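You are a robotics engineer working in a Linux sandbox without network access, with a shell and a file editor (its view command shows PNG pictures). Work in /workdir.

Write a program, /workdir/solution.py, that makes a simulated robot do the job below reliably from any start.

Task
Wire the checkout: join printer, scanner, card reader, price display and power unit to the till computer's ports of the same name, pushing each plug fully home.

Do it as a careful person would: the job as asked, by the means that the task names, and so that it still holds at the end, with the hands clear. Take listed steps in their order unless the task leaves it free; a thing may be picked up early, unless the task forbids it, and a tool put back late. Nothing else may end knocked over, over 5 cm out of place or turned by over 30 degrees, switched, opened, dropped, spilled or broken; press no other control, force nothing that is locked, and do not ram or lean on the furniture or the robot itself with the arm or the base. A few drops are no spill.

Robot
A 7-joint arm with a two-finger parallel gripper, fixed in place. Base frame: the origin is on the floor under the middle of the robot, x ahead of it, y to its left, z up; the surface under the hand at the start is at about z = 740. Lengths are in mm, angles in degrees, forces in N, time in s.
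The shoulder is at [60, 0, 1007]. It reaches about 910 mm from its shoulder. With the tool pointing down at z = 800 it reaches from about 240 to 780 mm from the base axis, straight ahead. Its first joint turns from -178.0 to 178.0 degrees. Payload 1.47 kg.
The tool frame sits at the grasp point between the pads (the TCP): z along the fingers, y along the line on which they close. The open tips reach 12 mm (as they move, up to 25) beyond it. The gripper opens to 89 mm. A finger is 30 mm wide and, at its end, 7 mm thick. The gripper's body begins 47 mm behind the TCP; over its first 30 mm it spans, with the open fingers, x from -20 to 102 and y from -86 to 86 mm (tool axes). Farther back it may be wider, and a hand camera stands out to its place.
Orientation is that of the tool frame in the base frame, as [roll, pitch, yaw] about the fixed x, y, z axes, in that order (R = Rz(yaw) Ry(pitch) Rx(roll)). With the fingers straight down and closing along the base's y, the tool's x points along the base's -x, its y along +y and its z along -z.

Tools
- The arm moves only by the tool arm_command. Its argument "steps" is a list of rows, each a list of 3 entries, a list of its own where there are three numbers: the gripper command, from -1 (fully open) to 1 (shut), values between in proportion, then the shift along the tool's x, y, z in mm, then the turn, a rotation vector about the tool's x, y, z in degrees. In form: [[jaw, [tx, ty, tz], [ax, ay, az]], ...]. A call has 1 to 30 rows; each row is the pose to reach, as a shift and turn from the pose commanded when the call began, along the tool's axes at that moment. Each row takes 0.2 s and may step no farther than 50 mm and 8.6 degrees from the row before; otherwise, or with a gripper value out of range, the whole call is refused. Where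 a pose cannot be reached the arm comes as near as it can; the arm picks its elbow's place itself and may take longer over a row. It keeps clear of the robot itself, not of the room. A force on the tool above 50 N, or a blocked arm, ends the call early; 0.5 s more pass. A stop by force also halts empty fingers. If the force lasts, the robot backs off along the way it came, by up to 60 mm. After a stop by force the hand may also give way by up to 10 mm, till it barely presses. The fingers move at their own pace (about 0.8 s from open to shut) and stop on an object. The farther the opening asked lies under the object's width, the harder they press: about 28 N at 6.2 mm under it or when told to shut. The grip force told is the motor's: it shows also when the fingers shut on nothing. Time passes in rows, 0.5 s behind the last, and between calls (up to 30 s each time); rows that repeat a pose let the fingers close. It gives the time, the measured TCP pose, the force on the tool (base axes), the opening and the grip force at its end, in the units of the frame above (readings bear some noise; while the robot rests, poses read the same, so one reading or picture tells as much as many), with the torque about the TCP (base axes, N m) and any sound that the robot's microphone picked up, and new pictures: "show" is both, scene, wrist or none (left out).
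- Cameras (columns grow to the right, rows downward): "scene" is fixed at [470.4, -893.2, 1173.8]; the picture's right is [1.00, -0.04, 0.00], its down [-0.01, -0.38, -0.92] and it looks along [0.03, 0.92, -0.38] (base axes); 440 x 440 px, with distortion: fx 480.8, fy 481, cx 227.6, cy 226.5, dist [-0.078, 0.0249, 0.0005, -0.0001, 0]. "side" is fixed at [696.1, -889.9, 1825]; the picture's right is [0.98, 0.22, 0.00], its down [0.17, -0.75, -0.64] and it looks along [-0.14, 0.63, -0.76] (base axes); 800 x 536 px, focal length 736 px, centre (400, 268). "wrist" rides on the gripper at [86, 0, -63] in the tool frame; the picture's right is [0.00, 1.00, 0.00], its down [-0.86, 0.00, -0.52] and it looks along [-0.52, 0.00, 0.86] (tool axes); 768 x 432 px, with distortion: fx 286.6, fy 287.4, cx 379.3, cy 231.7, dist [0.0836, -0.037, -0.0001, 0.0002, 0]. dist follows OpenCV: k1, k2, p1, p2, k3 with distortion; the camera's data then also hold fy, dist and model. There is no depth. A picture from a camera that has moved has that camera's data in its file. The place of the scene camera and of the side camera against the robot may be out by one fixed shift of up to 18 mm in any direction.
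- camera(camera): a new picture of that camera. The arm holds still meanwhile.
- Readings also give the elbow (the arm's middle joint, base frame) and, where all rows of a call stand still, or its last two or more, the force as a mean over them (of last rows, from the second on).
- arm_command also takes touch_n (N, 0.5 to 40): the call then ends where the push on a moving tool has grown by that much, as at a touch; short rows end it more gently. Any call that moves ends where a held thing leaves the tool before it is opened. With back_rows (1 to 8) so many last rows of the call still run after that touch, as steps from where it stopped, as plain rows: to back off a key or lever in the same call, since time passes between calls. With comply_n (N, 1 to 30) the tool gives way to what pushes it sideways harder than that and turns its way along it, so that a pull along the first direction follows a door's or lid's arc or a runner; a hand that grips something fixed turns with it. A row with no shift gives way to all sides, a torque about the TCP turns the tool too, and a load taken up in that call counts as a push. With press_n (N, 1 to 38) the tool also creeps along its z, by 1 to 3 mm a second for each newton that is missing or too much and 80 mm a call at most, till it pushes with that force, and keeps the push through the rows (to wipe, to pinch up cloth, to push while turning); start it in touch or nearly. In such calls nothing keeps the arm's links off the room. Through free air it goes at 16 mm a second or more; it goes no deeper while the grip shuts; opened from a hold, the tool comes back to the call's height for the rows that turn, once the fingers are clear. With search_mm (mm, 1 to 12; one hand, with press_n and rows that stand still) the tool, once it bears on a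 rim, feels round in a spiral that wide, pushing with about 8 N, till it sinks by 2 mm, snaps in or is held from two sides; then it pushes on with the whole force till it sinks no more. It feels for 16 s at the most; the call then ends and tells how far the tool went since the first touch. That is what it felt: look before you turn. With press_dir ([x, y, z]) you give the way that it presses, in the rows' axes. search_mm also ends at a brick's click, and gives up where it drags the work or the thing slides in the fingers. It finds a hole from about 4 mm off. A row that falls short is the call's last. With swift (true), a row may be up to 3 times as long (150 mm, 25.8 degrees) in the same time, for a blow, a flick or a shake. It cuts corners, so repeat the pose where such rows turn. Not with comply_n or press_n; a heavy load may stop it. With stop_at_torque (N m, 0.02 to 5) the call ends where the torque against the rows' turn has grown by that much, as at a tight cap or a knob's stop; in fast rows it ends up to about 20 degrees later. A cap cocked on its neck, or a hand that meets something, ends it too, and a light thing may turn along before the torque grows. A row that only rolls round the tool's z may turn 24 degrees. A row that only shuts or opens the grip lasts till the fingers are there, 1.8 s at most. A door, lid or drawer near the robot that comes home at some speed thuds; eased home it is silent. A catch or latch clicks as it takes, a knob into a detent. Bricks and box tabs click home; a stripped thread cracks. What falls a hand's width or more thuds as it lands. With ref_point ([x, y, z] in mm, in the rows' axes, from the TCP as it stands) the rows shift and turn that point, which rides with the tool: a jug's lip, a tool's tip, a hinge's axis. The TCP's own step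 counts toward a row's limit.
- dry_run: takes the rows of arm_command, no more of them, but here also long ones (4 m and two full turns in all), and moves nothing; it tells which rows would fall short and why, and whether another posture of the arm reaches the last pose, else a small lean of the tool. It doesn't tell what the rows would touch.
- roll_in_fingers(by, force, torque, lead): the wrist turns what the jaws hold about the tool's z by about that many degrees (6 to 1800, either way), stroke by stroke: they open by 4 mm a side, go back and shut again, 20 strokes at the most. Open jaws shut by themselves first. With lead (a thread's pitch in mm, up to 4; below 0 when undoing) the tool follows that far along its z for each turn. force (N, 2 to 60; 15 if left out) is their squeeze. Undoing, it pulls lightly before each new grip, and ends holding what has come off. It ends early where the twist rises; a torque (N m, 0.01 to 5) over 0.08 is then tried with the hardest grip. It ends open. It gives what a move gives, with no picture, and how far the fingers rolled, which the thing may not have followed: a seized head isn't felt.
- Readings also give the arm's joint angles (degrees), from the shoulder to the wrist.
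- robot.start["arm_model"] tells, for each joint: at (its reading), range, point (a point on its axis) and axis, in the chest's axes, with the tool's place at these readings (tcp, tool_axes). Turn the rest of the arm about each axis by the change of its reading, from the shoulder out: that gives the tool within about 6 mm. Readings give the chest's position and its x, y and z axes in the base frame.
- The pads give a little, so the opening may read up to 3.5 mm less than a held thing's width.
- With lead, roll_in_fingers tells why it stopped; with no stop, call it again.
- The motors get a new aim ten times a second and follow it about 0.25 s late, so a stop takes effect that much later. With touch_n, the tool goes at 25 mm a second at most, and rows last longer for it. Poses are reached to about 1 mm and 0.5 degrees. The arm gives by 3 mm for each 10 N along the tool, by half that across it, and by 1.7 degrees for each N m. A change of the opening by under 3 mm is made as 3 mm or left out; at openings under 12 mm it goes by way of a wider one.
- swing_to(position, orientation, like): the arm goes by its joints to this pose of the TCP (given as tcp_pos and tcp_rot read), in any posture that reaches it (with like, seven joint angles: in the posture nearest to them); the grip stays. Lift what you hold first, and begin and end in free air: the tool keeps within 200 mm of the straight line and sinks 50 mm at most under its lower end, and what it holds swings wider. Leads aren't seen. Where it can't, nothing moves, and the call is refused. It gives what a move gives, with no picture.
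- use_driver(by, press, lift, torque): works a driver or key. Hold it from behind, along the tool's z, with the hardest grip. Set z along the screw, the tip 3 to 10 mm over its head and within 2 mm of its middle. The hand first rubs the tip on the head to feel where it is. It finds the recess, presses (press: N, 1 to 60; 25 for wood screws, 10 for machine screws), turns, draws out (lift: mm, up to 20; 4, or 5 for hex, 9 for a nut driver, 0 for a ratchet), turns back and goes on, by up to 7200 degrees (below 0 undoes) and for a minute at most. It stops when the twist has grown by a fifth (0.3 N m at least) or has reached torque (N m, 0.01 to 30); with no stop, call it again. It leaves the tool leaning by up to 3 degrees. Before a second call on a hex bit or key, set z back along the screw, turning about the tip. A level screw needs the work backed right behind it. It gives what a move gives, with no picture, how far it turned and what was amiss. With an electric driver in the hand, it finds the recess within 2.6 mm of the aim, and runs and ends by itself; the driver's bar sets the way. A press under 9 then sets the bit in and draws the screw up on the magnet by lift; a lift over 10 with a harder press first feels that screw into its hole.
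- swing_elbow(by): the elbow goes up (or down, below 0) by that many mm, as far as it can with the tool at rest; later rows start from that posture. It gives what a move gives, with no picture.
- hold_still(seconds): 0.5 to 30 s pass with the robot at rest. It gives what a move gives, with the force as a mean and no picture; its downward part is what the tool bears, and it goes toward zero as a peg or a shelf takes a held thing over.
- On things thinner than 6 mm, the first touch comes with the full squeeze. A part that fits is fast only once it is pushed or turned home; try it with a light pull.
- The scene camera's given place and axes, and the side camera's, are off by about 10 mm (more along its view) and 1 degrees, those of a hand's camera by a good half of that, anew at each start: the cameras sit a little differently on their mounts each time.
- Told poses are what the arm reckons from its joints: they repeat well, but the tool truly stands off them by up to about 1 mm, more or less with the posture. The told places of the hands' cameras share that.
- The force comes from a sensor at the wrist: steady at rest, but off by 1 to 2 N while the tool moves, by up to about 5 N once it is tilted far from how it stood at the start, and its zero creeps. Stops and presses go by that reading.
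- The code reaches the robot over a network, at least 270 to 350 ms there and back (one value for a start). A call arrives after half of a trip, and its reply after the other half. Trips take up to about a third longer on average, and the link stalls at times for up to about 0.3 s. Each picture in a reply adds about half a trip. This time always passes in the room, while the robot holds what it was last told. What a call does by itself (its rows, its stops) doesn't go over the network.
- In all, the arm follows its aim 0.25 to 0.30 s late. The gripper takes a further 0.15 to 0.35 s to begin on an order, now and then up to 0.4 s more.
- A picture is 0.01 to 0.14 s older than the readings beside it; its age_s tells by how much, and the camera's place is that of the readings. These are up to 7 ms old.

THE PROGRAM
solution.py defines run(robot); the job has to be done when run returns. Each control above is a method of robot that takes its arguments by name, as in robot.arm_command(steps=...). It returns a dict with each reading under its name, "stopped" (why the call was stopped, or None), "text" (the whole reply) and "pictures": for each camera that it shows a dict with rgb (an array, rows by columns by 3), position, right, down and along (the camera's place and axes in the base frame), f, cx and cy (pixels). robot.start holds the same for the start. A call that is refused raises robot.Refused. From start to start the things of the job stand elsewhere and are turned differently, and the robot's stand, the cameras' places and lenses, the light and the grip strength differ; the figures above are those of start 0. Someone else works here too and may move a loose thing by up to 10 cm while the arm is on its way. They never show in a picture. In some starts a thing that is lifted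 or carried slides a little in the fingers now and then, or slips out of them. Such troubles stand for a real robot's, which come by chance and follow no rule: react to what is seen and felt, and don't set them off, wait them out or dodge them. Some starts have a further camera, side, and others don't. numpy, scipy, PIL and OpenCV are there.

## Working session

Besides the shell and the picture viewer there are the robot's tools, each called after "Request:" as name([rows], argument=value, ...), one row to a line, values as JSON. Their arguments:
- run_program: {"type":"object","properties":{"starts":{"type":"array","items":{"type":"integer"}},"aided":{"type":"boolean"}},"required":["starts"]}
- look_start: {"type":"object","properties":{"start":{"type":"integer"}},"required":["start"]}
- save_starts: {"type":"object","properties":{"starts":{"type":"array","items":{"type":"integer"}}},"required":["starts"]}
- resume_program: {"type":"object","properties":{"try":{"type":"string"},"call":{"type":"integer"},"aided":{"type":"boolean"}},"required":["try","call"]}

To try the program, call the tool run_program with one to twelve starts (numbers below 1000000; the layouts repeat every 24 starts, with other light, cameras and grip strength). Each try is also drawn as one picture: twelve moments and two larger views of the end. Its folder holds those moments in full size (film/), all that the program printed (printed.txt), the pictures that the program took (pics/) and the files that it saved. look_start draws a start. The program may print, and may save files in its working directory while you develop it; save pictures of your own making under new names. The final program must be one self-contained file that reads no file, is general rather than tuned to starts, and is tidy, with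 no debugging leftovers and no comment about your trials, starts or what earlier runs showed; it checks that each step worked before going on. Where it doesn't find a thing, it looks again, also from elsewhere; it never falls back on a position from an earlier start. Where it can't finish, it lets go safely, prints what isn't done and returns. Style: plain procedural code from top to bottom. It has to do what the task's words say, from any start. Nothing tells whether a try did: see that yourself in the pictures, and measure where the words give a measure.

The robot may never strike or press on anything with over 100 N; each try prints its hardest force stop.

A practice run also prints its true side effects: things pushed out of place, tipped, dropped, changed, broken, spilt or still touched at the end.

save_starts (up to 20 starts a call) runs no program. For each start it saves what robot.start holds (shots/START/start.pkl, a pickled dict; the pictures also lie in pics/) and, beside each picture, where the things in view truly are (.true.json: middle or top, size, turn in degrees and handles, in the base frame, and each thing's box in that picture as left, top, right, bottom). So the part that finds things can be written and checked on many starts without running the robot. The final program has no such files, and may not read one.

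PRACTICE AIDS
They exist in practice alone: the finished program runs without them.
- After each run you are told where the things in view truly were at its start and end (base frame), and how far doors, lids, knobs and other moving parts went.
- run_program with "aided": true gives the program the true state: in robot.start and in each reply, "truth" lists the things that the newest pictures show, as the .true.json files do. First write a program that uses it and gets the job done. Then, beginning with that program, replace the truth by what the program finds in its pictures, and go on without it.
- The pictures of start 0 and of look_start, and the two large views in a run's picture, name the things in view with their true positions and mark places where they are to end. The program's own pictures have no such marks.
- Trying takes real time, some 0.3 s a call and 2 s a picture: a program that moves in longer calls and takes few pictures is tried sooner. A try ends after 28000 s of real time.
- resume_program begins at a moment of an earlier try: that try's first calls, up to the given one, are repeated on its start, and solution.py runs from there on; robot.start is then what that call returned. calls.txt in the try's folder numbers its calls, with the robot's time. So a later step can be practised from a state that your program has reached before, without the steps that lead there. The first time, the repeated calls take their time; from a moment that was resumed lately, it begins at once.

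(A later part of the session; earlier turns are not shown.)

```bash
cd /workdir && cat src/f_table.py src/g_hand.py
```

```text
CELL = 2.0


def seat_of(port, out=0.0):
    """Middle of a plug that is home in this port, or that much further out."""
    return port["place"] - [BODY[0] + out, 0, 0]


def ports_of(work, colour):
    return [port for port in work["ports"] if port["colour"] == colour]


def open_ports(work, colour):
    return [port for port in ports_of(work, colour) if not port["done"]]


def share_in(work, picture, colour):
    return lead_share(picture, work["table_colour"], colour)


def table_rgb(work, picture, points):
    """The picture's colours at these places, just above the table."""
    image = cv2.GaussianBlur(picture["rgb"].astype(np.float32), (0, 0), 0.6)
    return sample(image, project(picture, work["mount"], np.insert(points, 2, TABLE_Z + 3, axis=-1)))


def covered_points(work, picture, low, high):
    """Points of the table between the corners low and high, by the lead that covers them; "other" is any bulky thing."""
    points = np.stack(np.meshgrid(np.arange(low[0], high[0], CELL), np.arange(low[1], high[1], CELL), indexing="ij"), -1)
    rgb = table_rgb(work, picture, points)
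    colours, in_view = log_colour(rgb) - work["table_colour"], rgb.min(-1) > 0
    lighter = colours[..., 2] - cv2.blur(colours[..., 2], (21, 21))
    strange = (np.linalg.norm(colours[..., :2], axis=-1) > 0.3) & in_view
    covered = {"other": points[cv2.morphologyEx(strange.astype(np.uint8), cv2.MORPH_OPEN, np.ones((17, 17))) > 0]}
    for colour in HOLE:
        along, aside = toward(colours, (0, 0), TINT[colour])
        tinted = (along > (0.55 if colour == "white" else 0.25)) & (aside < 0.38 * along) & in_view
        if colour in ("white", "blue"):
            tinted &= lighter > 0.1 if colour == "white" else (lighter < 0) | (along > 0.6)
        covered[colour] = points[tinted]
    return covered


def longest_run(points):
    """Those of the points that hang together like a lead: long, thin and broken by short gaps only."""
    if len(points) < 20:
        return points[:0]
    cells = tuple(np.round((points - points.min(0)) / CELL).astype(int).T + 10)
    image = np.zeros(np.max(cells, 1) + 11, np.float32)
    image[cells] = 1
    image[cv2.dilate(cv2.blur(image, (23, 23)), np.ones((45, 45))) > 0.85] = 0
    image[cv2.blur(image, (5, 5)) < 0.14] = 0
    labels = cv2.connectedComponents(cv2.dilate(image.astype(np.uint8), np.ones((15, 15))))[1][cells] * (image[cells] > 0)
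    sizes = np.bincount(labels, labels > 0)
    return points[sizes[labels] > max(0.3 * sizes.max(), 60)]


def line_through(points):
    return points.mean(0), np.linalg.svd(points - points.mean(0), full_matrices=False)[2][0]


def crossings(first, second):
    """Where two cords cross, each as the place and the two directions."""
    found = []
    close = first[cKDTree(second).query(first)[0] < 6] if len(second) else first[:0]
    while len(close):
        place, close = close[0], close[np.linalg.norm(close - close[0], axis=1) > 10]
        for radius in (18, 14, 14):
            parts = [cord[np.linalg.norm(cord - place, axis=1) < radius] for cord in (first, second)]
            if min(map(len, parts)) < 8:
                break
            (a, a_way), (b, b_way) = map(line_through, parts)
            if abs(a_way @ b_way) > 0.98:
                break
            place = a + a_way * np.linalg.solve(np.c_[a_way, b_way], b - a)[0]
        else:
            runs = [(part - place) @ way for part, way in zip(parts, (a_way, b_way))]
            if all(run.min() < -7 and run.max() > 7 for run in runs) and all(np.linalg.norm(place - old[0]) > 10 for old in found):
                found.append((place, a_way, b_way))
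    return found


def first_on_top(work, picture, place, first_way, second_way):
    """Whether the colour at a crossing is that of the first cord."""
    steps = np.array([0, -13, -11, -9, 9, 11, 13])[:, None]
    rgb = table_rgb(work, picture, place + np.array([steps * first_way, steps * second_way]))
    unlike = np.linalg.norm(np.median(rgb[:, 1:], 1) - rgb[0, 0], axis=1)
    return unlike[0] < unlike[1]


def loose_plugs(work, picture, colour, low, high):
    """Plugs of this colour that the picture shows on the table, as (quality, pose)."""
    seats = [project(picture, work["mount"], seat_of(port)) for port in ports_of(work, colour) if port["done"]]
    return [(quality, pose) for quality, pose in plugs_on_table(picture, work["mount"], share_in(work, picture, colour), low, high)
            if quality > 1.5 and pose[0] < high[0]
            and all(np.linalg.norm(project(picture, work["mount"], pose[:3]) - seat) > 9 for seat in seats)]


def table_pictures(work, aside):
    """Pictures from above that cover the table between them, each with the corners of its part."""
    right, left = work["ports"][0]["place"][1] - 200, work["ports"][-1]["place"][1] + FREE_BESIDE
    middle, front = (right + left) / 2, work["face_x"] - 12
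    split = front - 330
    parts = [(middle - 210, -1, (split, right), (front, middle)), (middle, -15, (TABLE_EDGE_X, right), (split, left)),
             (middle + 210, -1, (split, middle), (front, left))]
    views = []
    for y, lean, low, high in parts[::1 if work["aim"][0][1] < middle else -1]:
        axes = hand_axes(0, lean)
        eye = np.array([front - 318 + 0.4 * abs(aside), y + aside, TABLE_Z + 420 - 0.5 * abs(aside)])
        pose = eye - axes @ work["camera_in_hand"], axes
        if swing(work, pose, work["side"]) or swing(work, pose, -work["side"]) or travel(work, pose):
            views.append((work["robot"].camera(camera="wrist")["pictures"]["wrist"], np.array(low), np.array(high)))
    return views


def read_table(work, views):
    """For each lead, the points that it covers, its loose plugs, the leads that lie on it and where it lies on others."""
    work.setdefault("table_colour", table_colour(views[0][0]))
    parts = [covered_points(work, *view) for view in views]
    leads = {}
    for colour in HOLE:
        found, plugs = [], []
        for picture, low, high in views if open_ports(work, colour) else []:
            found += loose_plugs(work, picture, colour, low - [30, 60], np.minimum(high + 60, [work["face_x"] - 12, np.inf]))
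        points = np.vstack([part[colour] for part in parts])
        if colour == "white":
            points = points[distance_to([leads["blue"]["cord"]], points) > 5]
        cord = longest_run(points[points[:, 1] > work["ports"][0]["place"][1] - 100])
        for _, pose in sorted(found, key=lambda plug: -plug[0]):
            on_cord = np.sum(np.linalg.norm(cord - pose[:2], axis=1) < 60) > 10
            if on_cord and len(plugs) < len(open_ports(work, colour)) and all(np.linalg.norm(pose[:2] - other[:2]) > 18 for other in plugs):
                plugs.append(pose)
        leads[colour] = {"cord": cord, "plugs": plugs, "under": [], "over": []}
    things = np.vstack([part["other"] for part in parts])
    work["things"] = things[distance_to([lead["cord"] for lead in leads.values()], things) > 22]
    for first, second in combinations(HOLE, 2):
        for crossing in crossings(leads[first]["cord"], leads[second]["cord"]):
            picture = min(views, key=lambda view: np.linalg.norm(np.clip(crossing[0], view[1], view[2]) - crossing[0]))[0]
            top, bottom = (first, second) if first_on_top(work, picture, *crossing) else (second, first)
            leads[bottom]["under"].append(top)
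            leads[top]["over"].append((bottom, crossing[0]))
    return leads


def distance_to(groups, points):
    """How far each point is from the nearest one in these groups of points."""
    return cKDTree(np.vstack([np.full(2, -1000.0)] + list(groups))).query(points)[0]


def plug_points(lead):
    return [plug[:2] + np.outer([-10, 5, BODY[0] + 9], direction(plug[3])) for plug in lead["plugs"]]


def clutter(work, leads, colour):
    """The groups of points that other leads and things cover."""
    others = [lead for name, lead in leads.items() if name != colour]
    return [work["things"]] + [lead["cord"] for lead in others] + [points for lead in others for points in plug_points(lead)]


FIRM_N = 33.0
NOSE = {"blue": 9.0, "green": 9.0, "yellow": 13.0, "white": 9.0, "red": 10.0}


def grip_pose(plug, lean, back=0.0, gap=1.5):
    """Tool pose that takes a plug by its sides, with the fingers behind its front and gap above its underside."""
    sine, cosine = np.sin(np.radians(lean)), np.cos(np.radians(lean))
    ahead = BODY[0] - 4 - back - FINGER_TIP * sine - FINGER_HALF * cosine
    place = plug[:3] + ahead * turn("z", plug[3])[:, 0]
    place[2] = max(TABLE_Z + gap, plug[2] - BODY[2] + 1) + FINGER_TIP * cosine + FINGER_HALF * abs(sine)
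    return place, hand_axes(plug[3], lean)


def hold_of(tool, plug):
    """How a plug sits in the hand: its middle in the tool's axes, and the hand's lean against it."""
    nose = tool[1].T @ plug_axes(plug)[:, 0]
    return tool[1].T @ (plug[:3] - tool[0]), np.degrees(np.arctan2(nose[2], -nose[0]))


def tool_for(hold, middle, yaw=0.0):
    """Tool pose that brings the held plug level to this place."""
    axes = hand_axes(yaw, hold[1])
    return middle - axes @ hold[0], axes


def held_plug(work, hold):
    place, axes = tool_pose(work["reply"])
    yaw, drop, roll = Rotation.from_matrix(axes @ hand_axes(0, hold[1]).T).as_euler("ZYX", degrees=True)
    return np.r_[place + axes @ hold[0], yaw, -drop, roll]


def is_holding(work):
    return 17 < work["reply"]["grip_width"] < 21


def measure_hold(work, colour, hold):
    """The hold as the newest picture shows it, allowing for a plug that has slid or tipped in the fingers."""
    picture = work["reply"]["pictures"]["wrist"]
    views = [(picture, share_in(work, picture, colour))]
    fits = []
    for tip, sink, forward in ((0, 0, 0), (0, 3, 0), (0, 0, 4), (0, 0, -4), (12, 3, 0), (24, 5, 0), (-12, 0, 0)):
        guess = held_plug(work, (hold[0] + [-forward, 0, sink], hold[1] - tip))
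        plug, seen = fit_plug(views, work["mount"], guess, np.array([3, 3, 3, 0.2, 6, 0.2]), (6, 3, 1.5))
        fits.append((seen + (0.12 if not fits else 0) - 0.04 * max(0, held_plug(work, hold)[4] - plug[4] - 3), plug))
    say('  fits', np.array([fit[0] for fit in fits]) * 100)
    return hold_of(tool_pose(work["reply"]), max(fits, key=lambda fit: fit[0])[1])


def carry_path(work, hold, plug, middle, yaw):
    """Tool poses that bring a held plug in an arc over the other leads to middle, turning it to yaw."""
    way = middle - plug[:3]
    arc = np.clip(0.4 * np.linalg.norm(way[:2]) - 30, 0, 80)
    path = []
    for part in np.linspace(0.04, 1, 9):
        place = plug[:3] + way * part
        place[2] = max(middle[2], LYING_Z + 45) + arc * np.sqrt(4 * part * (1 - part))
        pose = tool_for(hold, place, plug[3] + (yaw - plug[3]) * min(1, 1.25 * part))
        path.append(shifted(pose, x=min(0, room_ahead(work, pose) - 4)))
    return path


def plan_grip(work, plug, middle, yaw, port=None):
    """Lean, setback and elbow side with which a plug is taken and brought to middle, or None."""
    for lean in (15, 20, 25, 30, 8) + (() if port else (0, -12)):
        back = next((back for back in (0, 4, 8) if room_ahead(work, grip_pose(plug, lean, back)) > 2), None)
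        if back is None:
            continue
        grip = grip_pose(plug, lean, back)
        hold = hold_of(grip, plug)
        poses = [tool_for((hold[0], hold[1] - 2), seat_of(port, -6))] if port else []
        poses += [grip, shifted(grip, z=40)] + carry_path(work, hold, plug, middle, yaw)[::2]
        side = side_for(work, poses, (plug[3], yaw))
        if side and all(room_aside(work, pose) > 0 for pose in poses):
            return lean, back, side
    return None


def let_go(work):
    """Opens the hand with no push left on it, draws it up and looks."""
    if np.linalg.norm(work["reply"]["contact_force"]) > 3:
        move(work, [tool_pose(work["reply"])])
    move(work, [work["aim"]], READY_MM)
    move(work, [shifted(work["aim"], x=-3, z=20), shifted(work["aim"], x=-8, z=45)], pace=15, show="wrist")
    return work["reply"].get("pictures", {}).get("wrist")


def cords_beside(work, picture, colour, plug):
    """Whether another lead lies where the fingers come down beside this plug."""
    covered = covered_points(work, picture, plug[:2] - 40, plug[:2] + 40)
    points = np.vstack([covered[other] for other in HOLE if other != colour])
    along, aside = ((points - plug[:2]) @ plug_axes(plug)[:2, :2]).T
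    return np.sum((-22 < along) & (along < 4) & (13 < np.abs(aside)) & (np.abs(aside) < 25)) > 5


def lay_flat(work, plug):
    """Tips over a held plug that stood on its edge, to the other side each time."""
    work["tip"] = -work["tip"]
    middle, lying = np.r_[plug[:2], TABLE_Z + BODY[1]], work["aim"]
    roll = Rotation.from_rotvec(work["tip"] * np.r_[direction(plug[3]), 0], degrees=True).as_matrix()
    tipped = middle + roll @ (lying[0] - middle) + [0, 0, 9], roll @ lying[1]
    say('  lay flat', work["tip"])
    if room_ahead(work, tipped) > 5 and room_aside(work, tipped) > 0:
        move(work, [shifted(lying, z=25), shifted(tipped, z=16)], pace=10)
        move(work, [tipped], pace=4, touch_n=3)
    move(work, [work["aim"]], 19.0)
    place, axes = work["aim"]
    move(work, [(place - 35 * axes[:, 2], axes), shifted(lying, z=60)], pace=10)


def take_plug(work, colour, plug, lean, back, side):
    """Takes a plug after a last look at it; gives its pose and the hold, or None."""
    picture = look_from(work, shifted(grip_pose(plug, lean, back), z=40), side)
    if picture is None:
        return None
    gap = 1.5
    if plug[2] < PORT_Z - 10:
        share = share_in(work, picture, colour)
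        flat, tail_up = (fit_plug([(picture, share)], work["mount"], plug + change, np.array([6, 6, 1, 10, 3, 2]), (12, 6, 3, 1.5))
                         for change in (0, [0, 0, 4, 0, -14, 0]))
        plug, seen = tail_up if tail_up[1] > flat[1] + 0.12 else flat
        say('  hover', plug, seen, plug_likeness(picture, work["mount"], share, plug))
        if seen < 0.4 or plug_likeness(picture, work["mount"], share, plug) < 0.6:
            return None
        gap += 3 * cords_beside(work, picture, colour, plug)
    grip = grip_pose(plug, lean, back, gap)
    if room_ahead(work, grip) < 0:
        return None
    move(work, [shifted(grip, z=16)], pace=15)
    move(work, [grip], pace=5, touch_n=4)
    if work["aim"][0][2] < grip[0][2] + 4:
        move(work, [work["aim"]], 0.0)
    if abs(work["reply"]["grip_width"] - 2 * BODY[2]) < 1.5:
        lay_flat(work, plug)
        return None
    if not is_holding(work):
        say('  no hold', work["reply"]["grip_width"])
        let_go(work)
        return None
    middle, tilt = hold_of(tool_pose(work["reply"]), plug)
    return plug, (middle * [1, 0, 1], tilt)


def put_down(work, hold, middle, yaw):
    pose = tool_for(hold, middle, yaw)
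    move(work, [raised(pose, work["aim"][0][2]), shifted(pose, z=15)], pace=20)
    move(work, [shifted(pose, z=0.5)], pace=4, touch_n=3)
    let_go(work)


def push_on(work, unloaded, give_up_if_stiff):
    """Pushes the held plug on in short steps, yielding sideways, till it snaps in or the push is as firm as allowed."""
    track = []
    for _ in range(20):
        force, pose = work["reply"]["contact_force"] - unloaded, tool_pose(work["reply"])
        track += [pose[0][0]] if -force[0] > 9 else []
        stiff = give_up_if_stiff and -force[0] > 19 and track[-1] - track[0] < 0.7
        if "snap" in work["heard"] or not is_holding(work) or stiff or -force[0] > FIRM_N or room_ahead(work, pose) < -3:
            return
        give = 0.2 * (force[1:] - np.clip(force[1:], -1, 1))
        ahead = np.clip((12 + force[0]) / 3, 1.4, 4) if np.linalg.norm(give) < 0.7 else 0.5
        move(work, [shifted(work["aim"], ahead, *give)], pace=1.5)
        say('  push', work["seat"] - held_plug(work, work["hold"])[:3], work["reply"]['contact_force'])


def push_home(work, port, hold):
    """Brings the held plug into its port, feeling for the hole if it meets the rim; tells whether it snapped in."""
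    nose = NOSE[port["colour"]]
    before, seated = (tool_for(hold, seat_of(port, out)) for out in (nose + 4, 1))
    move(work, [raised(shifted(before, x=-10), work["aim"][0][2]), shifted(before, x=-8), before], pace=10)
    settle(work, before)
    unloaded = np.array(work["reply"]["contact_force"])
    work["heard"] = work["heard"].replace("snap", "")
    move(work, [seated], pace=1.5, touch_n=12)
    say('  in', seat_of(port) - held_plug(work, hold)[:3], work["reply"]['contact_force']); work.update(seat=seat_of(port), hold=hold)
    push_on(work, unloaded, True)
    if is_holding(work) and "snap" not in work["heard"]:
        move(work, [tool_pose(work["reply"])])
        move(work, [work["aim"]], pause=2, press_n=11, press_dir=work["aim"][1][0].tolist(), search_mm=5)
        found, to_nose = held_plug(work, hold), np.array([BODY[0] + nose - 2, 0, 0])
        move(work, [tool_for(hold, found[:3] + plug_axes(found) @ to_nose - to_nose)], pace=1, touch_n=12)
        push_on(work, unloaded, False)
    return "snap" in work["heard"]


def gap_at(work, picture, port):
    """How far the picture shows a plug standing out from its seat in this port, or None with no plug there."""
    share = share_in(work, picture, port["colour"])
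    outs = np.arange(-2.0, 16.0)
    rear = np.array([[[x - out - BODY[0], y, -BODY[2]] for out in outs for y in (-7.5, -6.5, 6.5, 7.5)] for x in (1, -4)])
    inside, outside = sample(share, project(picture, work["mount"], seat_of(port) + rear)).reshape(2, -1, 4).mean(2)
    guess = np.r_[seat_of(port, outs[np.argmax(cv2.blur(inside - outside, (1, 3)))]), 0, 0, 0]
    plug, seen = fit_plug([(picture, share)], work["mount"], guess, np.array([3, 1, 0.3, 1, 0.5, 1]), (3, 2, 1.5))
    likeness = plug_likeness(picture, work["mount"], share, plug)
    say('  gap', port['colour'], seat_of(port)[0] - plug[0], seen, likeness, seat_of(port)[0] - guess[0], (inside - outside).max())
    return seat_of(port)[0] - plug[0] if likeness > 0.68 else None
```

```bash
cd /workdir && cat src/h_cords.py src/i_job.py
```

```text
LEAD_REACH = 212.0
LIFT = 150.0
TRAIL = np.sqrt(LEAD_REACH ** 2 - LIFT ** 2)
LEAD_SHAPE = np.array([(x, side * y) for side in (-1, 1) for x, y in (
    (0, 12), (14, 36), (40, 46), (70, 46), (100, 46), (130, 46), (160, 46), (190, 46), (212, 46), (235, 46))])


def cord_grip(work, leads, colour, wanted):
    """Place and direction of the cord where it is most wanted and the fingers have room."""
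    cord = leads[colour]["cord"]
    bulky = [points for lead in leads.values() for points in plug_points(lead)]
    merit = wanted + 1.5 * np.minimum(distance_to(clutter(work, leads, colour), cord), 32)
    merit += 4 * np.minimum(distance_to(bulky, cord), 42) + 2 * np.minimum(distance_to(work["missed"], cord), 20)
    merit += 3 * np.minimum(np.linalg.norm(cord, axis=1), 320) + 3 * np.minimum(work["face_x"] - cord[:, 0], 110)
    merit += 3 * np.minimum(work["ports"][-1]["place"][1] + FREE_BESIDE - cord[:, 1], 100)
    place, way = line_through(cord[np.linalg.norm(cord - cord[np.argmax(merit)], axis=1) < 14])
    return np.r_[place, TABLE_Z + FINGER_TIP + 0.3], yaw_of(way)


def cord_poses(work, path):
    """Tool poses and elbow side for a path of (x, y, z, yaw) along which a pinched cord is drawn, or None."""
    for side in (work["side"], -work["side"]):
        yaws = path[:, 3] + (90 * side - (path[:, 3].min() + path[:, 3].max()) / 2 + 90) // 180 * 180
        poses = [(row[:3], hand_axes(yaw, 0)) for row, yaw in zip(path, yaws)]
        if (all(room_ahead(work, pose) > 10 and room_aside(work, pose) > 0 for pose in poses)
                and all(-30 < side * yaw < 210 for yaw in yaws)
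                and all(joint_angles(work["robot"].start, pose, side) is not None for pose in poses[::-3] + poses[:1])):
            return poses, side
    return None


def drag_cord(work, colour, poses, side):
    """Pinches a cord at the first pose, draws it through the others and lays it down; tells whether it had it."""
    grip = poses[0]
    picture = look_from(work, shifted(grip, z=45), side)
    near = covered_points(work, picture, grip[0][:2] - 12, grip[0][:2] + 13)[colour] if picture else []
    if len(near) < 8:
        say('  cord gone')
        return False
    grip = shifted(grip, *(near.mean(0) - grip[0][:2]))
    move(work, [shifted(grip, z=14)], 20.0, pace=15)
    move(work, [grip], pace=5, touch_n=4)
    held = work["aim"][0][2] < grip[0][2] + 2.5 and 1.5 < move(work, [work["aim"]], 0.0)["grip_width"] < 6
    say('  cord', held, work["reply"]["grip_width"])
    if not held:
        work["missed"].append(grip[0][:2])
    elif move(work, [shifted(grip, z=10)] + poses[1:], pace=18)["stopped"] and work["reply"]["grip_width"] > 1.5:
        move(work, [shifted(work["aim"], z=grip[0][2] + 15 - work["aim"][0][2])], pace=10, touch_n=4)
    move(work, [work["aim"]], 20.0)
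    move(work, [shifted(work["aim"], z=45)])
    return held


def trailing(hand, plugs):
    """Where a lead's plugs are drawn when its raised bend goes along each of these paths."""
    tracks = [np.broadcast_to(plugs, hand[:, 0].shape)]
    for place in hand.transpose(1, 0, 2)[1:]:
        apart = tracks[-1] - place
        tracks.append(place + apart * np.minimum(1, TRAIL / np.linalg.norm(apart, axis=1, keepdims=True)))
    return np.stack(tracks, 1)


def lead_points(bends, yaws, shape):
    """Points of a shape that is given along and across a lead, for leads with these bends and headings."""
    return bends[..., None, :] + shape[:, :1] * direction(yaws)[..., None, :] + shape[:, 1:] * direction(yaws + 90)[..., None, :]


def nearness(groups, points, reach):
    """For each row of points: 1 where it touches one of the groups, down to 0 at reach from them."""
    return np.clip(1 - distance_to(groups, points).reshape(len(points), -1).min(1) / reach, 0, 1) ** 2


def move_lead(work, leads, colour, target):
    """Raises a loose lead by its bend, draws it clear of the others and of the target lead's way, and lays it down."""
    cord, plugs = leads[colour]["cord"], leads[colour]["plugs"]
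    ends = np.array([plug[:2] for plug in plugs]) if len(plugs) == 2 else cord[[np.argmax(cord[:, 0])]]
    bend, cord_yaw = cord_grip(work, leads, colour, distance_to([ends], cord))
    yaw = yaw_of(ends.mean(0) - bend[:2])
    start = bend[:2] + (LEAD_REACH - TRAIL) * direction(yaw)
    right, left = work["ports"][0]["place"][1] - 70, work["ports"][-1]["place"][1] + FREE_BESIDE - 80
    goals = np.array([(x, y) for x in np.arange(270, 560, 20.0) for y in np.arange(right, left, 20.0)])
    vias = np.vstack([(start + goals) / 2, goals + [70, 0], goals + [140, 0]])
    hand = np.concatenate([np.linspace(start, vias, 13), np.linspace(vias, np.tile(goals, (3, 1)), 7)[1:]]).transpose(1, 0, 2)
    tracks = trailing(hand, start + TRAIL * direction(yaw))
    yaws = np.unwrap(yaw_of(tracks - hand), period=360)
    bends = tracks[:, -1] - LEAD_REACH * direction(yaws[:, -1])
    lying = lead_points(bends, yaws[:, -1], LEAD_SHAPE)
    noses = lead_points(tracks, yaws, np.array([(0, -46), (0, 46), (22, -46), (22, 46)]))
    others = clutter(work, leads, colour)
    loose = [leads[other]["cord"] for other in HOLE if other != colour and open_ports(work, other)]
    bulky = [work["things"]] + [points for other in HOLE if other != colour for points in plug_points(leads[other])]
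    cost = 8 * nearness(loose + bulky, lying, 50) + 3 * nearness(others, noses[:, -1], 45)
    slid = np.linalg.norm(np.diff(tracks, axis=1), axis=2)[..., None]
    cost += (slid * (0.02 * (distance_to(bulky, noses[:, 1:]) < 24) + 0.004 * (distance_to(others, noses[:, 1:]) < 14))).sum((1, 2))
    for other in HOLE:
        if other != colour and open_ports(work, other):
            cost += (8 if other == target else 1.2) * nearness([final_loop(work, other)], lying, 42)
    if target != colour:
        cost += 4 * nearness([dragged_points(work, leads, target)], lying, 70)
    home = np.mean([seat_of(port, 100)[:2] for port in ports_of(work, colour)], 0)
    cost += 0.002 * np.linalg.norm(np.diff(hand, axis=1), axis=2).sum(1) + 0.001 * np.linalg.norm(tracks[:, -1] - home, axis=1)
    cost += 0.005 * np.abs(yaws[:, -1]) + 0.01 * np.maximum(np.abs(np.diff(yaws)).max(1) - 10, 0)
    radii = np.linalg.norm(noses[:, -1, :2], axis=2)
    for excess in (400 - radii.min(1), radii.max(1) - 740, TABLE_EDGE_X + 20 - lying[..., 0].min(1), right - lying[..., 1].min(1),
                   lying[..., 1].max(1) - left, TRAIL - 20 - np.linalg.norm(tracks - hand, axis=2).min(1),
                   noses[:, 5:, :, 0].max((1, 2)) - max(work["face_x"] - 60, noses[0, 0, :, 0].max())):
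        cost += 0.05 * np.maximum(excess, 0)
    cost += 100 * ((np.linalg.norm(bends, axis=1) < 290) | (bends[:, 1] > left - 5))
    arc = np.radians([0, 8, 20, 32, 45]) * np.degrees(np.arcsin(LIFT / LEAD_REACH)) / 45
    arc = LEAD_REACH * np.c_[1 - np.cos(arc), np.sin(arc)]
    for best in np.argsort(cost)[:40]:
        turned = cord_yaw + yaws[best] - yaws[best, 0]
        path = [(*bend[:2] + ahead * direction(yaw), bend[2] + up, cord_yaw) for ahead, up in arc[:-1]]
        path += [(*place, bend[2] + LIFT, angle) for place, angle in zip(hand[best, ::2], turned[::2])]
        path += [(*bends[best] + ahead * direction(yaws[best, -1]), bend[2] + up + 3, turned[-1]) for ahead, up in arc[-2::-1]]
        plan = cord_poses(work, np.array(path))
        if plan:
            say('park', colour, target, bend[:2], bends[best], yaws[best, -1], plan[1], cost[best], cost.min())
            note_plan(lying[best], noses[best])
            return drag_cord(work, colour, *plan)
    say('park', colour, 'no way')
    return False


def tug_end(work, leads, colour, plug):
    """Draws a plug that can't be taken where it lies to a clearer place, by the cord behind it."""
    cord = leads[colour]["cord"]
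    if len(cord) < 20:
        return
    plugged = [port["place"][:2] for port in ports_of(work, colour) if port["done"]]
    if plug is None:
        bulk = np.array([len(near) for near in cKDTree(cord).query_ball_point(cord, 12)], float)
        plug = cord[np.argmax(bulk * (distance_to(plugged + [seen[:2] for seen in leads[colour]["plugs"]], cord) > 35))]
    grip, yaw = cord_grip(work, leads, colour, -np.abs(np.linalg.norm(cord - plug[:2], axis=1) - 75))
    shifts = np.vstack([length * direction(np.arange(0, 360, 20)) for length in (55, 85)])
    places, trail = grip[:2] + shifts, direction(yaw_of(grip[:2] - plug[:2]))
    others = clutter(work, leads, colour) + [seen[:2] for seen in leads[colour]["plugs"] if np.linalg.norm(seen[:2] - plug[:2]) > 1]
    cost = 0.2 * shifts[:, 0] - 0.3 * shifts @ trail - np.minimum(distance_to(others, plug[:2] + shifts), 45)
    cost += 5 * np.maximum(0, 350 - places[:, 0]) + 5 * np.maximum(0, work["ports"][0]["place"][1] - 40 - places[:, 1])
    for port in plugged:
        cost += 5 * np.maximum(0, np.linalg.norm(places - port, axis=1) - 270)
    for shift in shifts[np.argsort(cost)[:12]]:
        plan = cord_poses(work, np.array([(*grip + [*part * shift, up], yaw) for part, up in ((0, 0), (0.2, 60), (0.7, 55), (1, 3))]))
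        if plan:
            say('tug', colour, plug[:2], grip, shift)
            drag_cord(work, colour, *plan)
            return


HOME_GAP = 3.2
CORD_MM = 395.0
MOST_DRAGS = 4


def final_loop(work, colour):
    """Points along the loop in which this lead will lie between its ports."""
    right, left = (port["place"][1] for port in ports_of(work, colour))
    depth = np.sqrt(max(228 ** 2 - (left - right) ** 2 / 4, 100 ** 2))
    angles = np.radians(np.arange(0, 181, 3))
    return np.c_[work["face_x"] - depth * np.sin(angles), (right + left) / 2 + (left - right) / 2 * np.cos(angles)]


def next_end(work, leads, colour):
    """The plug to take next, with its yaw counted the way that leaves no curl, its port, and the other loose plug."""
    ports, plugs = open_ports(work, colour), [plug.copy() for plug in leads[colour]["plugs"]]
    if len(plugs) != len(ports):
        return None, None, None
    if len(ports) == 1:
        plugs[0][3] = nearest_turn(plugs[0][3], -80 if ports[0] is ports_of(work, colour)[0] else 80)
        return plugs[0], ports[0], None
    yaw = yaw_of((plugs[0][:2] + plugs[1][:2]) / 2 - leads[colour]["cord"].mean(0))
    plugs.sort(key=lambda plug: plug[:2] @ direction(yaw + 90))
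    costs = []
    for first, side in ((0, -1), (1, 1)):
        plugs[first][3] = nearest_turn(plugs[first][3], yaw + 40 * side)
        apart = seat_of(ports[first]) - plugs[1 - first][:3]
        costs.append(np.linalg.norm(apart) + 20 * max(0, 55 - side * apart[1]))
    first = int(np.argmin(costs))
    return plugs[first], ports[first], plugs[1 - first]


def dragged_points(work, leads, colour):
    """Points over which this lead's second plug slides while the first is brought to its port."""
    _, port, second = next_end(work, leads, colour)
    if second is None:
        return np.zeros((0, 2))
    way = seat_of(port)[:2] - second[:2]
    return second[:2] + np.outer(np.arange(0, np.linalg.norm(way) - CORD_MM + 30, 10), direction(yaw_of(way)))


def in_the_way(work, leads, colour):
    """The loose leads that have to be moved before this one is plugged in."""
    loose = [other for other in HOLE if len(open_ports(work, other)) == 2 and len(leads[other]["cord"]) > 40 and work["drags"][other] < MOST_DRAGS]
    found = set(leads[colour]["under"])
    for other in set(loose) - {colour}:
        cord = leads[other]["cord"]
        if (np.sum(distance_to([final_loop(work, colour)], cord) < 18) > 8
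                or np.sum(distance_to([dragged_points(work, leads, colour)], cord) < 28) > 8):
            found.add(other)
    for _ in range(3):
        found &= set(loose)
        found |= {top for other in found for top in leads[other]["under"]}
    return [other for other in loose if other in found]


def next_lead(work, leads):
    """The lead to go on with, and the lead that has to be moved first, if any."""
    options = []
    for colour in HOLE:
        missing = len(open_ports(work, colour))
        if missing:
            blockers = in_the_way(work, leads, colour)
            cost = len(blockers) + 4 * missing + 0.8 * (missing - len(leads[colour]["plugs"])) + 0.6 * work["misses"][colour]
            cost += 0.01 * len(dragged_points(work, leads, colour)) - 0.7 * (colour == work["target"])
            options.append((cost, colour, blockers))
    _, work["target"], blockers = min(options)
    return work["target"], min(blockers, default=None, key=lambda other: (
        len(set(leads[other]["under"]) & set(blockers)), work["drags"][other], leads[other]["cord"][:, 0].min()))


def is_crowded(work, leads, colour, plug):
    """Whether anything lies across this plug or where the fingers would come down beside it."""
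    others, own = (((points - plug[:2]) @ plug_axes(plug)[:2, :2]).T
                   for points in (np.vstack(clutter(work, leads, colour)), leads[colour]["cord"]))
    near = (np.abs(others[0]) < 24) & (np.abs(others[1]) < 21)
    curled = (np.abs(own[0] + 6) < 16) & (np.abs(np.abs(own[1]) - 20) < 4)
    return near.sum() + curled.sum() > 6


def free_spot(work, leads, colour, near):
    """A place close to near where a plug can be put down clear of the other leads."""
    spots = near[:2] + np.array([(x, y) for x in np.arange(-120, 81, 10.0) for y in np.arange(-70, 71, 10.0)])
    merit = np.minimum(distance_to(clutter(work, leads, colour), spots), 35) - 0.15 * np.linalg.norm(spots - near[:2], axis=1)
    merit -= np.maximum(spots[:, 0] - work["face_x"] + 70, 0) + np.maximum(440 - np.linalg.norm(spots, axis=1), 0)
    merit -= np.maximum(spots[:, 1] - work["ports"][-1]["place"][1] - 60, 0)
    for port in ports_of(work, colour):
        merit -= port["done"] * np.maximum(np.linalg.norm(spots - port["place"][:2], axis=1) - 340, 0)
    return np.r_[spots[np.argmax(merit)], LYING_Z]


def plug_in(work, leads, plug, port):
    """One attempt at bringing this plug home in this port, by way of a put-down where the wrist can't do it in one go."""
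    colour = port["colour"]
    above = seat_of(port, 30) + [0, 34 if port is ports_of(work, colour)[0] else -34, 32]
    spot = free_spot(work, leads, colour, plug[:3] + (above - plug[:3]) * min(1, 50 / np.linalg.norm(above - plug[:3])))
    for middle, yaw, direct in ((above, 0.0, True), (spot, yaw_of(spot), False), (spot, plug[3] / 2, False)):
        plan = plan_grip(work, plug, middle, yaw, port if direct else None)
        if plan:
            break
    say('plan', colour, plug[:4], port['place'][1], direct, plan)
    taken = take_plug(work, colour, plug, *plan) if plan else None
    if taken is None:
        return
    plug, hold = taken
    if port["gap"] is not None:
        move(work, [shifted(work["aim"], x=-20)], pace=3)
        plug, port["gap"] = held_plug(work, hold), None
        work["heard"] = work["heard"].replace("pop", "")
    reply = move(work, carry_path(work, hold, plug, middle, yaw), pace=22, show="wrist")
    if not is_holding(work):
        let_go(work)
        return
    if reply["stopped"]:
        plug = held_plug(work, hold)
        middle, yaw = free_spot(work, leads, colour, plug), plug[3]
    elif direct:
        now = measure_hold(work, colour, hold)
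        say('  hold', hold[0], hold[1], now[0], now[1], held_plug(work, now)[[0, 1, 2, 4]], truth(work, colour, held_plug(work, now)))
        if 5 < now[1] < 46 and room_ahead(work, tool_for(now, seat_of(port))) > -1:
            port["done"] = push_home(work, port, now)
            if port["done"] or not is_holding(work):
                picture = let_go(work)
                gap = gap_at(work, picture, port) if picture else None
                work["doubt"] |= gap is None or gap > HOME_GAP or not port["done"]
                port["gap"] = None if port["done"] else gap
                return
            move(work, [shifted(work["aim"], x=-30), shifted(work["aim"], x=-35, z=32)], pace=6)
        middle = free_spot(work, leads, colour, seat_of(port, 60))
    put_down(work, hold, middle, yaw)


def note_snag(work, leads):
    """Bars a lead from being dragged again if its last drag took another lead along."""
    dragged, before = work.pop("dragged", (None, {}))
    for colour in set(before) - {dragged}:
        if len(leads[colour]["cord"]) and np.median(distance_to([before[colour]["cord"]], leads[colour]["cord"])) > 25:
            say('  snag', dragged, colour)
            work["drags"][dragged] = MOST_DRAGS


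def unwind(work, leads):
    """Where two loose cords are wound round each other, lifts the end that is on top back over; tells whether it tried."""
    loose = [colour for colour in HOLE if len(open_ports(work, colour)) == 2]
    ends = [(np.linalg.norm(plug[:2] - near), colour, other, plug, near, far)
            for colour in loose for other, near in leads[colour]["over"] if other in loose
            for below, far in leads[other]["over"] if below == colour
            for plug in sorted(leads[colour]["plugs"], key=lambda plug: np.linalg.norm(plug[:2] - near))[:1]
            if np.linalg.norm(plug[:2] - near) < np.linalg.norm(plug[:2] - far)]
    if not ends:
        return False
    _, colour, other, plug, near, far = min(ends, key=lambda end: end[0])
    cord = leads[other]["cord"]
    beyond = cord[(np.linalg.norm(cord - near, axis=1) < 60) & ((cord - near) @ (plug[:2] - near) > 0)]
    turns = np.sign(nearest_turn(yaw_of(beyond.mean(0) - near) - yaw_of(plug[:2] - near), 0)) * np.arange(15, 100, 3.0)
    yaws = nearest_turn(yaw_of(plug[:2] - far), plug[3]) + turns
    lines = far + direction(yaws)[:, None] * np.linspace(0.4, 0.97, 15)[:, None] * np.linalg.norm(plug[:2] - far)
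    merit = np.minimum(distance_to(clutter(work, leads, colour), lines[:, -1]), 35) - 0.2 * np.abs(turns)
    merit += 2 * np.minimum(distance_to([cord], lines).min(1), 12) - np.maximum(lines[:, -1, 0] - work["face_x"] + 50, 0)
    best = np.argmax(merit)
    middle = np.r_[lines[best, -1], LYING_Z]
    plan = plan_grip(work, plug, middle, yaws[best])
    say('unwind', colour, other, plug[:4], middle, yaws[best], plan)
    taken = take_plug(work, colour, plug, *plan) if plan else None
    if taken:
        move(work, carry_path(work, taken[1], taken[0], middle, yaws[best]), pace=15)
        put_down(work, taken[1], middle, yaws[best])
    return True


def check_ports(work):
    """Looks closely at every port that holds a plug, and reopens those whose plug is not home."""
    work["heard"], work["doubt"] = "", False
    ports = [port for port in work["ports"][::work["side"]] if port["done"] or port["gap"] is not None]
    while ports:
        group = [port for port in ports if abs(port["place"][1] - ports[0]["place"][1]) < 105]
        ports = ports[len(group):]
        for port in group:
            port["gap"] = None
        middle = np.mean([seat_of(port) for port in group], 0)
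        for yaw, lean, distance in ((0, 12, 165), (20, 12, 150), (-20, 12, 150), (0.6 * yaw_of(middle), 27, 170)):
            picture = look_from(work, view_pose(work, middle, yaw, lean, distance))
            for port in group[:] if picture else []:
                gap = gap_at(work, picture, port)
                port["gap"] = port["gap"] if gap is None else gap
                if port["done"] and gap is not None and gap < HOME_GAP:
                    port["gap"] = None
                    group = [other for other in group if other is not port]
            if not group:
                break
        for port in group:
            say('  reopened', port['colour'], port['place'][1], port['gap'])
            port["done"] = False


def next_step(work):
    """Looks at the table and does the one thing that is due: clears the way, or works on one end of a lead."""
    views = table_pictures(work, (0, 90, -90)[work["stalls"] % 3])
    if not views:
        work["stalls"] += 1
        return
    leads = read_table(work, views)
    note_step(work, leads, views)
    for port in work["ports"]:
        if port["gap"] is not None:
            plug_in(work, leads, np.r_[seat_of(port, port["gap"]), 0, 0, 0], port)
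            work["doubt"] |= port["gap"] is not None
            return
    note_snag(work, leads)
    if work["unwinds"] < 3 and unwind(work, leads):
        work["unwinds"] += 1
        return
    colour, blocker = next_lead(work, leads)
    if blocker:
        work["drags"][blocker] += 1
        work["dragged"] = blocker, leads
        move_lead(work, leads, blocker, colour)
        return
    plug, port, _ = next_end(work, leads, colour)
    work["stalls"] = work["stalls"] + 1 if port is None else 0
    crowded = port is not None and work["tugs"] < 2 and is_crowded(work, leads, colour, plug)
    work["misses"][colour] += not crowded
    work["tugs"] = work["tugs"] + 1 if crowded else 0
    if crowded or work["misses"][colour] % 3 == 0:
        tug_end(work, leads, colour, plug)
    elif port:
        plug_in(work, leads, plug, port)
        work["misses"][colour] *= not port["done"]


def wire_up(work):
    work.update(drags=dict.fromkeys(HOLE, 0), misses=dict.fromkeys(HOLE, 0), stalls=0, tugs=0, unwinds=0, tip=48, missed=[], target=None, doubt=False)
    for _ in range(50):
        next_step(work)
        if "pop" in work["heard"] or work["doubt"] or all(port["done"] for port in work["ports"]):
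            check_ports(work)
        if all(port["done"] for port in work["ports"]):
            return


def run(robot):
    robot = Spy(robot)
    work = restore(robot) if RESUME else begin(robot)
    try:
        if RESUME or find_ports(work):
            note_ports(work)
            wire_up(work)
        travel(work, (np.array([450, 0, 1000.0]), hand_axes(work["side"] * 10, 0)))
    finally:
        save(work)
```

```bash
cd /workdir && cat t_zoom2.py maps.py sum.sh devlog.py lib.py | head -200; ls runs | tail -12
```

```text
from lib import *
import sys
ims=[]
for a in sys.argv[1:]:
    run,k,x,y=a.split(':'); n,w,l=load(run)[2][int(k)-1]; c=np.array([float(x),float(y)])
    p=min(w['views'],key=lambda v:np.linalg.norm(np.clip(c,v[1],v[2])-c))[0]
    s=np.arange(60,-60,-1/3.); pts=plane_points(np.r_[c,743],[0,1,0],[1,0,0],s,s)
    im=cv2.remap(p['rgb'],*project(p,w['mount'],pts).astype(np.float32).transpose(2,0,1),cv2.INTER_CUBIC)[...,::-1]
    ims.append(np.clip(im*1.3,0,255).astype(np.uint8)); print(a,{c:v['under'] for c,v in l.items() if v['under']})
tile(ims,3)
from lib import *
import sys
def draw(w,leads,sc,label):
    y1,y0=w['ports'][-1]['place'][1]+190,w['ports'][0]['place'][1]-120
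    ys=np.arange(y1,y0,-1/sc); xs=np.arange(735,205,-1/sc)
    pts=plane_points(np.array([0,0,745.]),[0,1,0],[1,0,0],ys,xs); im=np.zeros(pts.shape,np.uint8)
    for p,lo,hi in w['views']:
        part=sample(p['rgb'],project(p,w['mount'],pts)); m=(pts[...,0]>=lo[0])&(pts[...,0]<hi[0]+(50 if hi[0]>600 else 0))&(pts[...,1]>=lo[1])&(pts[...,1]<hi[1])
        im[m]=np.clip(part[m]*(150/np.median(part[m][:,0])),0,255)
    im=im[...,::-1].copy(); px=lambda q:(int((y1-q[1])*sc),int((735-q[0])*sc))
    for c,l in leads.items():
        for p in l['plugs']: cv2.line(im,px(p),px(p[:2]+30*direction(p[3])),(255,0,255),1)
    if 'plan' in w:
        for q in w['plan'][0]: cv2.circle(im,px(q),1,(0,0,0),-1)
        for k in (0,1): cv2.polylines(im,[np.array([px(q) for q in w['plan'][1][:,k]])],False,(255,255,0),1)
    cv2.putText(im,label,(4,im.shape[0]-6),0,0.5,(255,255,0),2); return im
if __name__=='__main__':
    sc=float(sys.argv[1]); cols=int(sys.argv[2]); ims=[]
    for a in sys.argv[3:]:
        run,_,sel=a.partition(':'); S=load(run)[2]
        ks=[int(k) for k in sel.split(',')] if sel else range(2,len(S)+1)
        ims+=[draw(S[k-1][1],S[k-1][2],sc,run.split('start')[-1]+':%d'%k) for k in ks if k<=len(S)]
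    h=min(i.shape[1] for i in ims); tile([i[:,:h] for i in ims],cols)
#!/bin/bash
# short account of runs
for d in $(for r in "$@"; do ls -d /workdir/runs/$r*; done); do echo "## $(basename $d)"; grep -h -v -e '^  push' -e '^  fits' -e '^  in ' -e '^  hover' -e '^  hold' -e '^  gap' -e 'heard: snap$' -e 'changed by as much' -e '^  cord True' $d/log.txt | sed 's/^== step \([0-9]*\) call \([0-9]*\).*/[\1]/; s/^plan \([a-z]\)[a-z]* \[\([0-9-]*\)[.0-9]* \([0-9-]*\)[.0-9]* [0-9.]* \([0-9-]*\)[.0-9]*\] \([0-9-]*\)[.0-9]* True (\([0-9]*\), \([0-9]\), \(-*1\))/\1(\2,\3,\4)>\5/; s/^park \([a-z]\)[a-z]* \([a-z]\).*/park-\1\2/; s/^tug \([a-z]\)[a-z]* .*/tug-\1/; s/^ports \([0-9]*\).*/P\1/; s/out of reach, approached as far as the arm can: row [0-9]* (row [0-9]*:/REACH/; s/(1 is at the shoulder)//' | sed 's/^plan \([a-z]\)[a-z]* .* False (.*/regrip-\1/; s/^unwind \([a-z]\).*/unwind-\1/; s/^\([a-z]\)([0-9,-]*)>/\1>/' | cut -c1-150 | tr '\n' ' ' | tr -s ' ' | cut -c1-2500; echo; grep -h -A12 Traceback $d/printed.txt | tail -3 | cut -c1-200; done
import pickle, numpy as np, time, os, json
OUT=open('log.txt','w'); L=[]; STEPS=[]; T0=time.time(); SP=[]
def say(*a):
    OUT.write(' '.join(np.array2string(np.round(x,1),suppress_small=True,max_line_width=300,formatter={'float_kind':lambda v:'%g'%v}) if isinstance(x,np.ndarray) else ('%.2f'%x if isinstance(x,float) else str(x)) for x in a)+'\n'); OUT.flush()
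KNOWN=('clock','tcp_pos','tcp_rot','contact_force','moment','grip_width','grasp_force','joint angles','elbow','chest position','chest axes',"joints allow a turn about the tool's z of",'mean force','stops so far','taken')
class Spy:
    def __init__(s,robot): s.r=robot; s.start=robot.start; s.Refused=robot.Refused; s.n=0; s.verbose=False; SP.append(s)
    def __getattr__(s,name):
        f=getattr(s.r,name)
        def g(**kw):
            r=f(**kw); s.n+=1; L.append((name,kw,r))
            extra=[l.replace('; the commanded pose is now the measured one','')[:150] for l in r['text'].split('\n') if l.split(':')[0] not in KNOWN]
            if (extra or s.verbose) and 'tcp_pos' in r: say('  #%d'%s.n,r['tcp_pos'],'F',r['contact_force'],'w',r['grip_width'],*extra)
            return r
        return g
def slim(work): return pickle.loads(pickle.dumps({k:v for k,v in (work or {}).items() if k not in('robot','reply')}))
def save(work=None):
    say('end calls',len(L),'clock',max(r.get('clock',0) for _,_,r in L),'real %.0f cpu %.0f'%(time.time()-T0,time.process_time()),'done',''.join(p['colour'][0] if p['done'] else '-' for p in work['ports']))
    pickle.dump((L,slim(work),STEPS,SP[0].start.get('arm_model')),open('L.pkl','wb'))
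def note_plan(*a): STEPS[-1][1]['plan']=a
def note_step(work,leads,views):
    STEPS.append((len(L),slim(work),leads)); STEPS[-1][1]['views']=views
    say('== step',len(STEPS),'call',len(L),' '.join(c[0]+':'+''.join('(%.0f,%.0f,%.0f)'%(p[0],p[1],p[3]) for p in l['plugs']) for c,l in leads.items() if l['plugs']),' '.join(t[0]+'/'+c[0] for c,l in leads.items() for t in l['under']))
def note_ports(work):
    STEPS.append((len(L),slim(work),None))
    say('ports',len(L),work['mount'],np.array([p['place'] for p in work['ports']]).mean(0),np.array([p['place'][1] for p in work['ports']]).round())
def truth(work,colour,near):
    T=[t for t in work['reply'].get('truth',[]) if t['name']==colour+' plug']
    if not T: return ''
    t=min(T,key=lambda t:np.linalg.norm(near[:3]-t['centre'])); return np.r_[t['centre'],(t['yaw']+270)%360-180,t['tilt']-90]
RESUME=json.load(open('/workdir/resume.json')) if os.path.exists('/workdir/resume.json') else None
def restore(robot):
    D=pickle.load(open('/workdir/runs/%s/L.pkl'%RESUME['run'],'rb'))
    W=[w for n,w,l in D[2] if n==RESUME['call']][0] if len(D)>2 else dict(D[1],side=-1,ports=[dict(p,done=False) for p in D[1]['ports']])
    from scipy.spatial.transform import Rotation
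    W.pop('views',0); W.pop('plan',0)
    W.update(robot=robot,reply=robot.start,aim=(np.array(robot.start['tcp_pos'],float),Rotation.from_euler('xyz',robot.start['tcp_rot'],degrees=True).as_matrix()),heard='')
    return W
import glob,pickle,cv2,numpy as np
def say(*a): pass
def truth(*a): return ''
def note_plan(*a): pass
for f in sorted(glob.glob('/workdir/src/[a-z]_*.py')): exec(open(f).read())
def load(run): return pickle.load(open(sorted(glob.glob(f"/workdir/runs/{run}*"),key=len)[0]+'/L.pkl','rb'))
def true_plug(r,near):
    T=[t for t in r.get('truth',[]) if t['name'].endswith(' plug')]
    if not T: return None,None
    t=min(T,key=lambda t:np.linalg.norm(near[:3]-t['centre'])); return t['name'].split()[0],np.r_[t['centre'],(t['yaw']+270)%360-180,t['tilt']-90]
def tile(ims,cols,name='/workdir/tmp/a.png'):
    while len(ims)%cols: ims.append(ims[0]*0)
    cv2.imwrite(name,np.vstack([np.hstack(ims[i:i+cols]) for i in range(0,len(ims),cols)]))
018_start18
018_start5
018_start6
018_start7
019_start1
019_start10
019_start12
019_start2
019_start3
019_start4
019_start7
019_start9
```

```bash
cd /workdir && ./sum.sh 019_start1 | head -70
```

```text
## 019_start1
P19 [2] park-gw #32 [255.7, 406.0, 829.8] F [-0.2, 0.0, -0.1] w 2.90 REACH the arm would meet the robot's body; short by 4.0 mm and 0.0 degrees) [3] park-rw [4] snag red yellow w>-225 [5] w>18 [6] w>18 [7] tug-r [8] tug-r cord False 20.40 [9] r>-27 no hold 32.40 [10] tug-r cord False 20.40 [11] tug-r [12] r>-27 [13] regrip-r [14] r>-322 [15] y>64 [16] tug-y #274 [491.6, 116.9, 768.2] F [0.3, -0.7, 0.6] w 2.90 heard: pop reopened yellow 64.30 None [17] y>64 [18] tug-y #319 [510.6, 126.9, 767.7] F [0.2, -0.2, 0.3] w 2.90 heard: pop reopened yellow 64.30 None [19] y>64 [20] tug-y [21] tug-y [22] y>-125 [23] b>383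 [24] b>156 [25] g>110 [26] g>254 end calls 504 clock 1042.90 real 896 cpu 66 done rwyrwygbgb 

## 019_start10
P19 [2] park-yb [3] b>283 [4] b>56 #81 [686.1, 58.1, 795.6] F [-8.8, -6.7, -6.6] w 18.70 the tool went since the first touch: [5.3, -0.6, -0.9] [5] park-rg [6] g>153 [7] g>10 [8] w>-326 [9] w>-81 [10] y>-35 [11] y>-225 [12] r>-423 [13] r>-128 end calls 309 clock 631.10 real 615 cpu 38 done rwyrwygbgb 

## 019_start12
P19 [2] unwind-g [3] park-rb [4] b>107 [5] b>335 [6] park-ww [7] park-gw [8] w>-30 [9] w>-274 [10] y>-174 [11] y>15 [12] g>205 [13] g>61 [14] regrip-r [15] r>-371 [16] r>-76 end calls 342 clock 734.50 real 690 cpu 40 done rwyrwygbgb 
```

```bash
cd /workdir && python3 maps.py 0.6 3 019_start1:3,4,7,8,11,12,16,18,20 && python3 -c "
import cv2; print(cv2.imread('/workdir/tmp/a.png').shape)"
```

```text
(954, 1830, 3)
```

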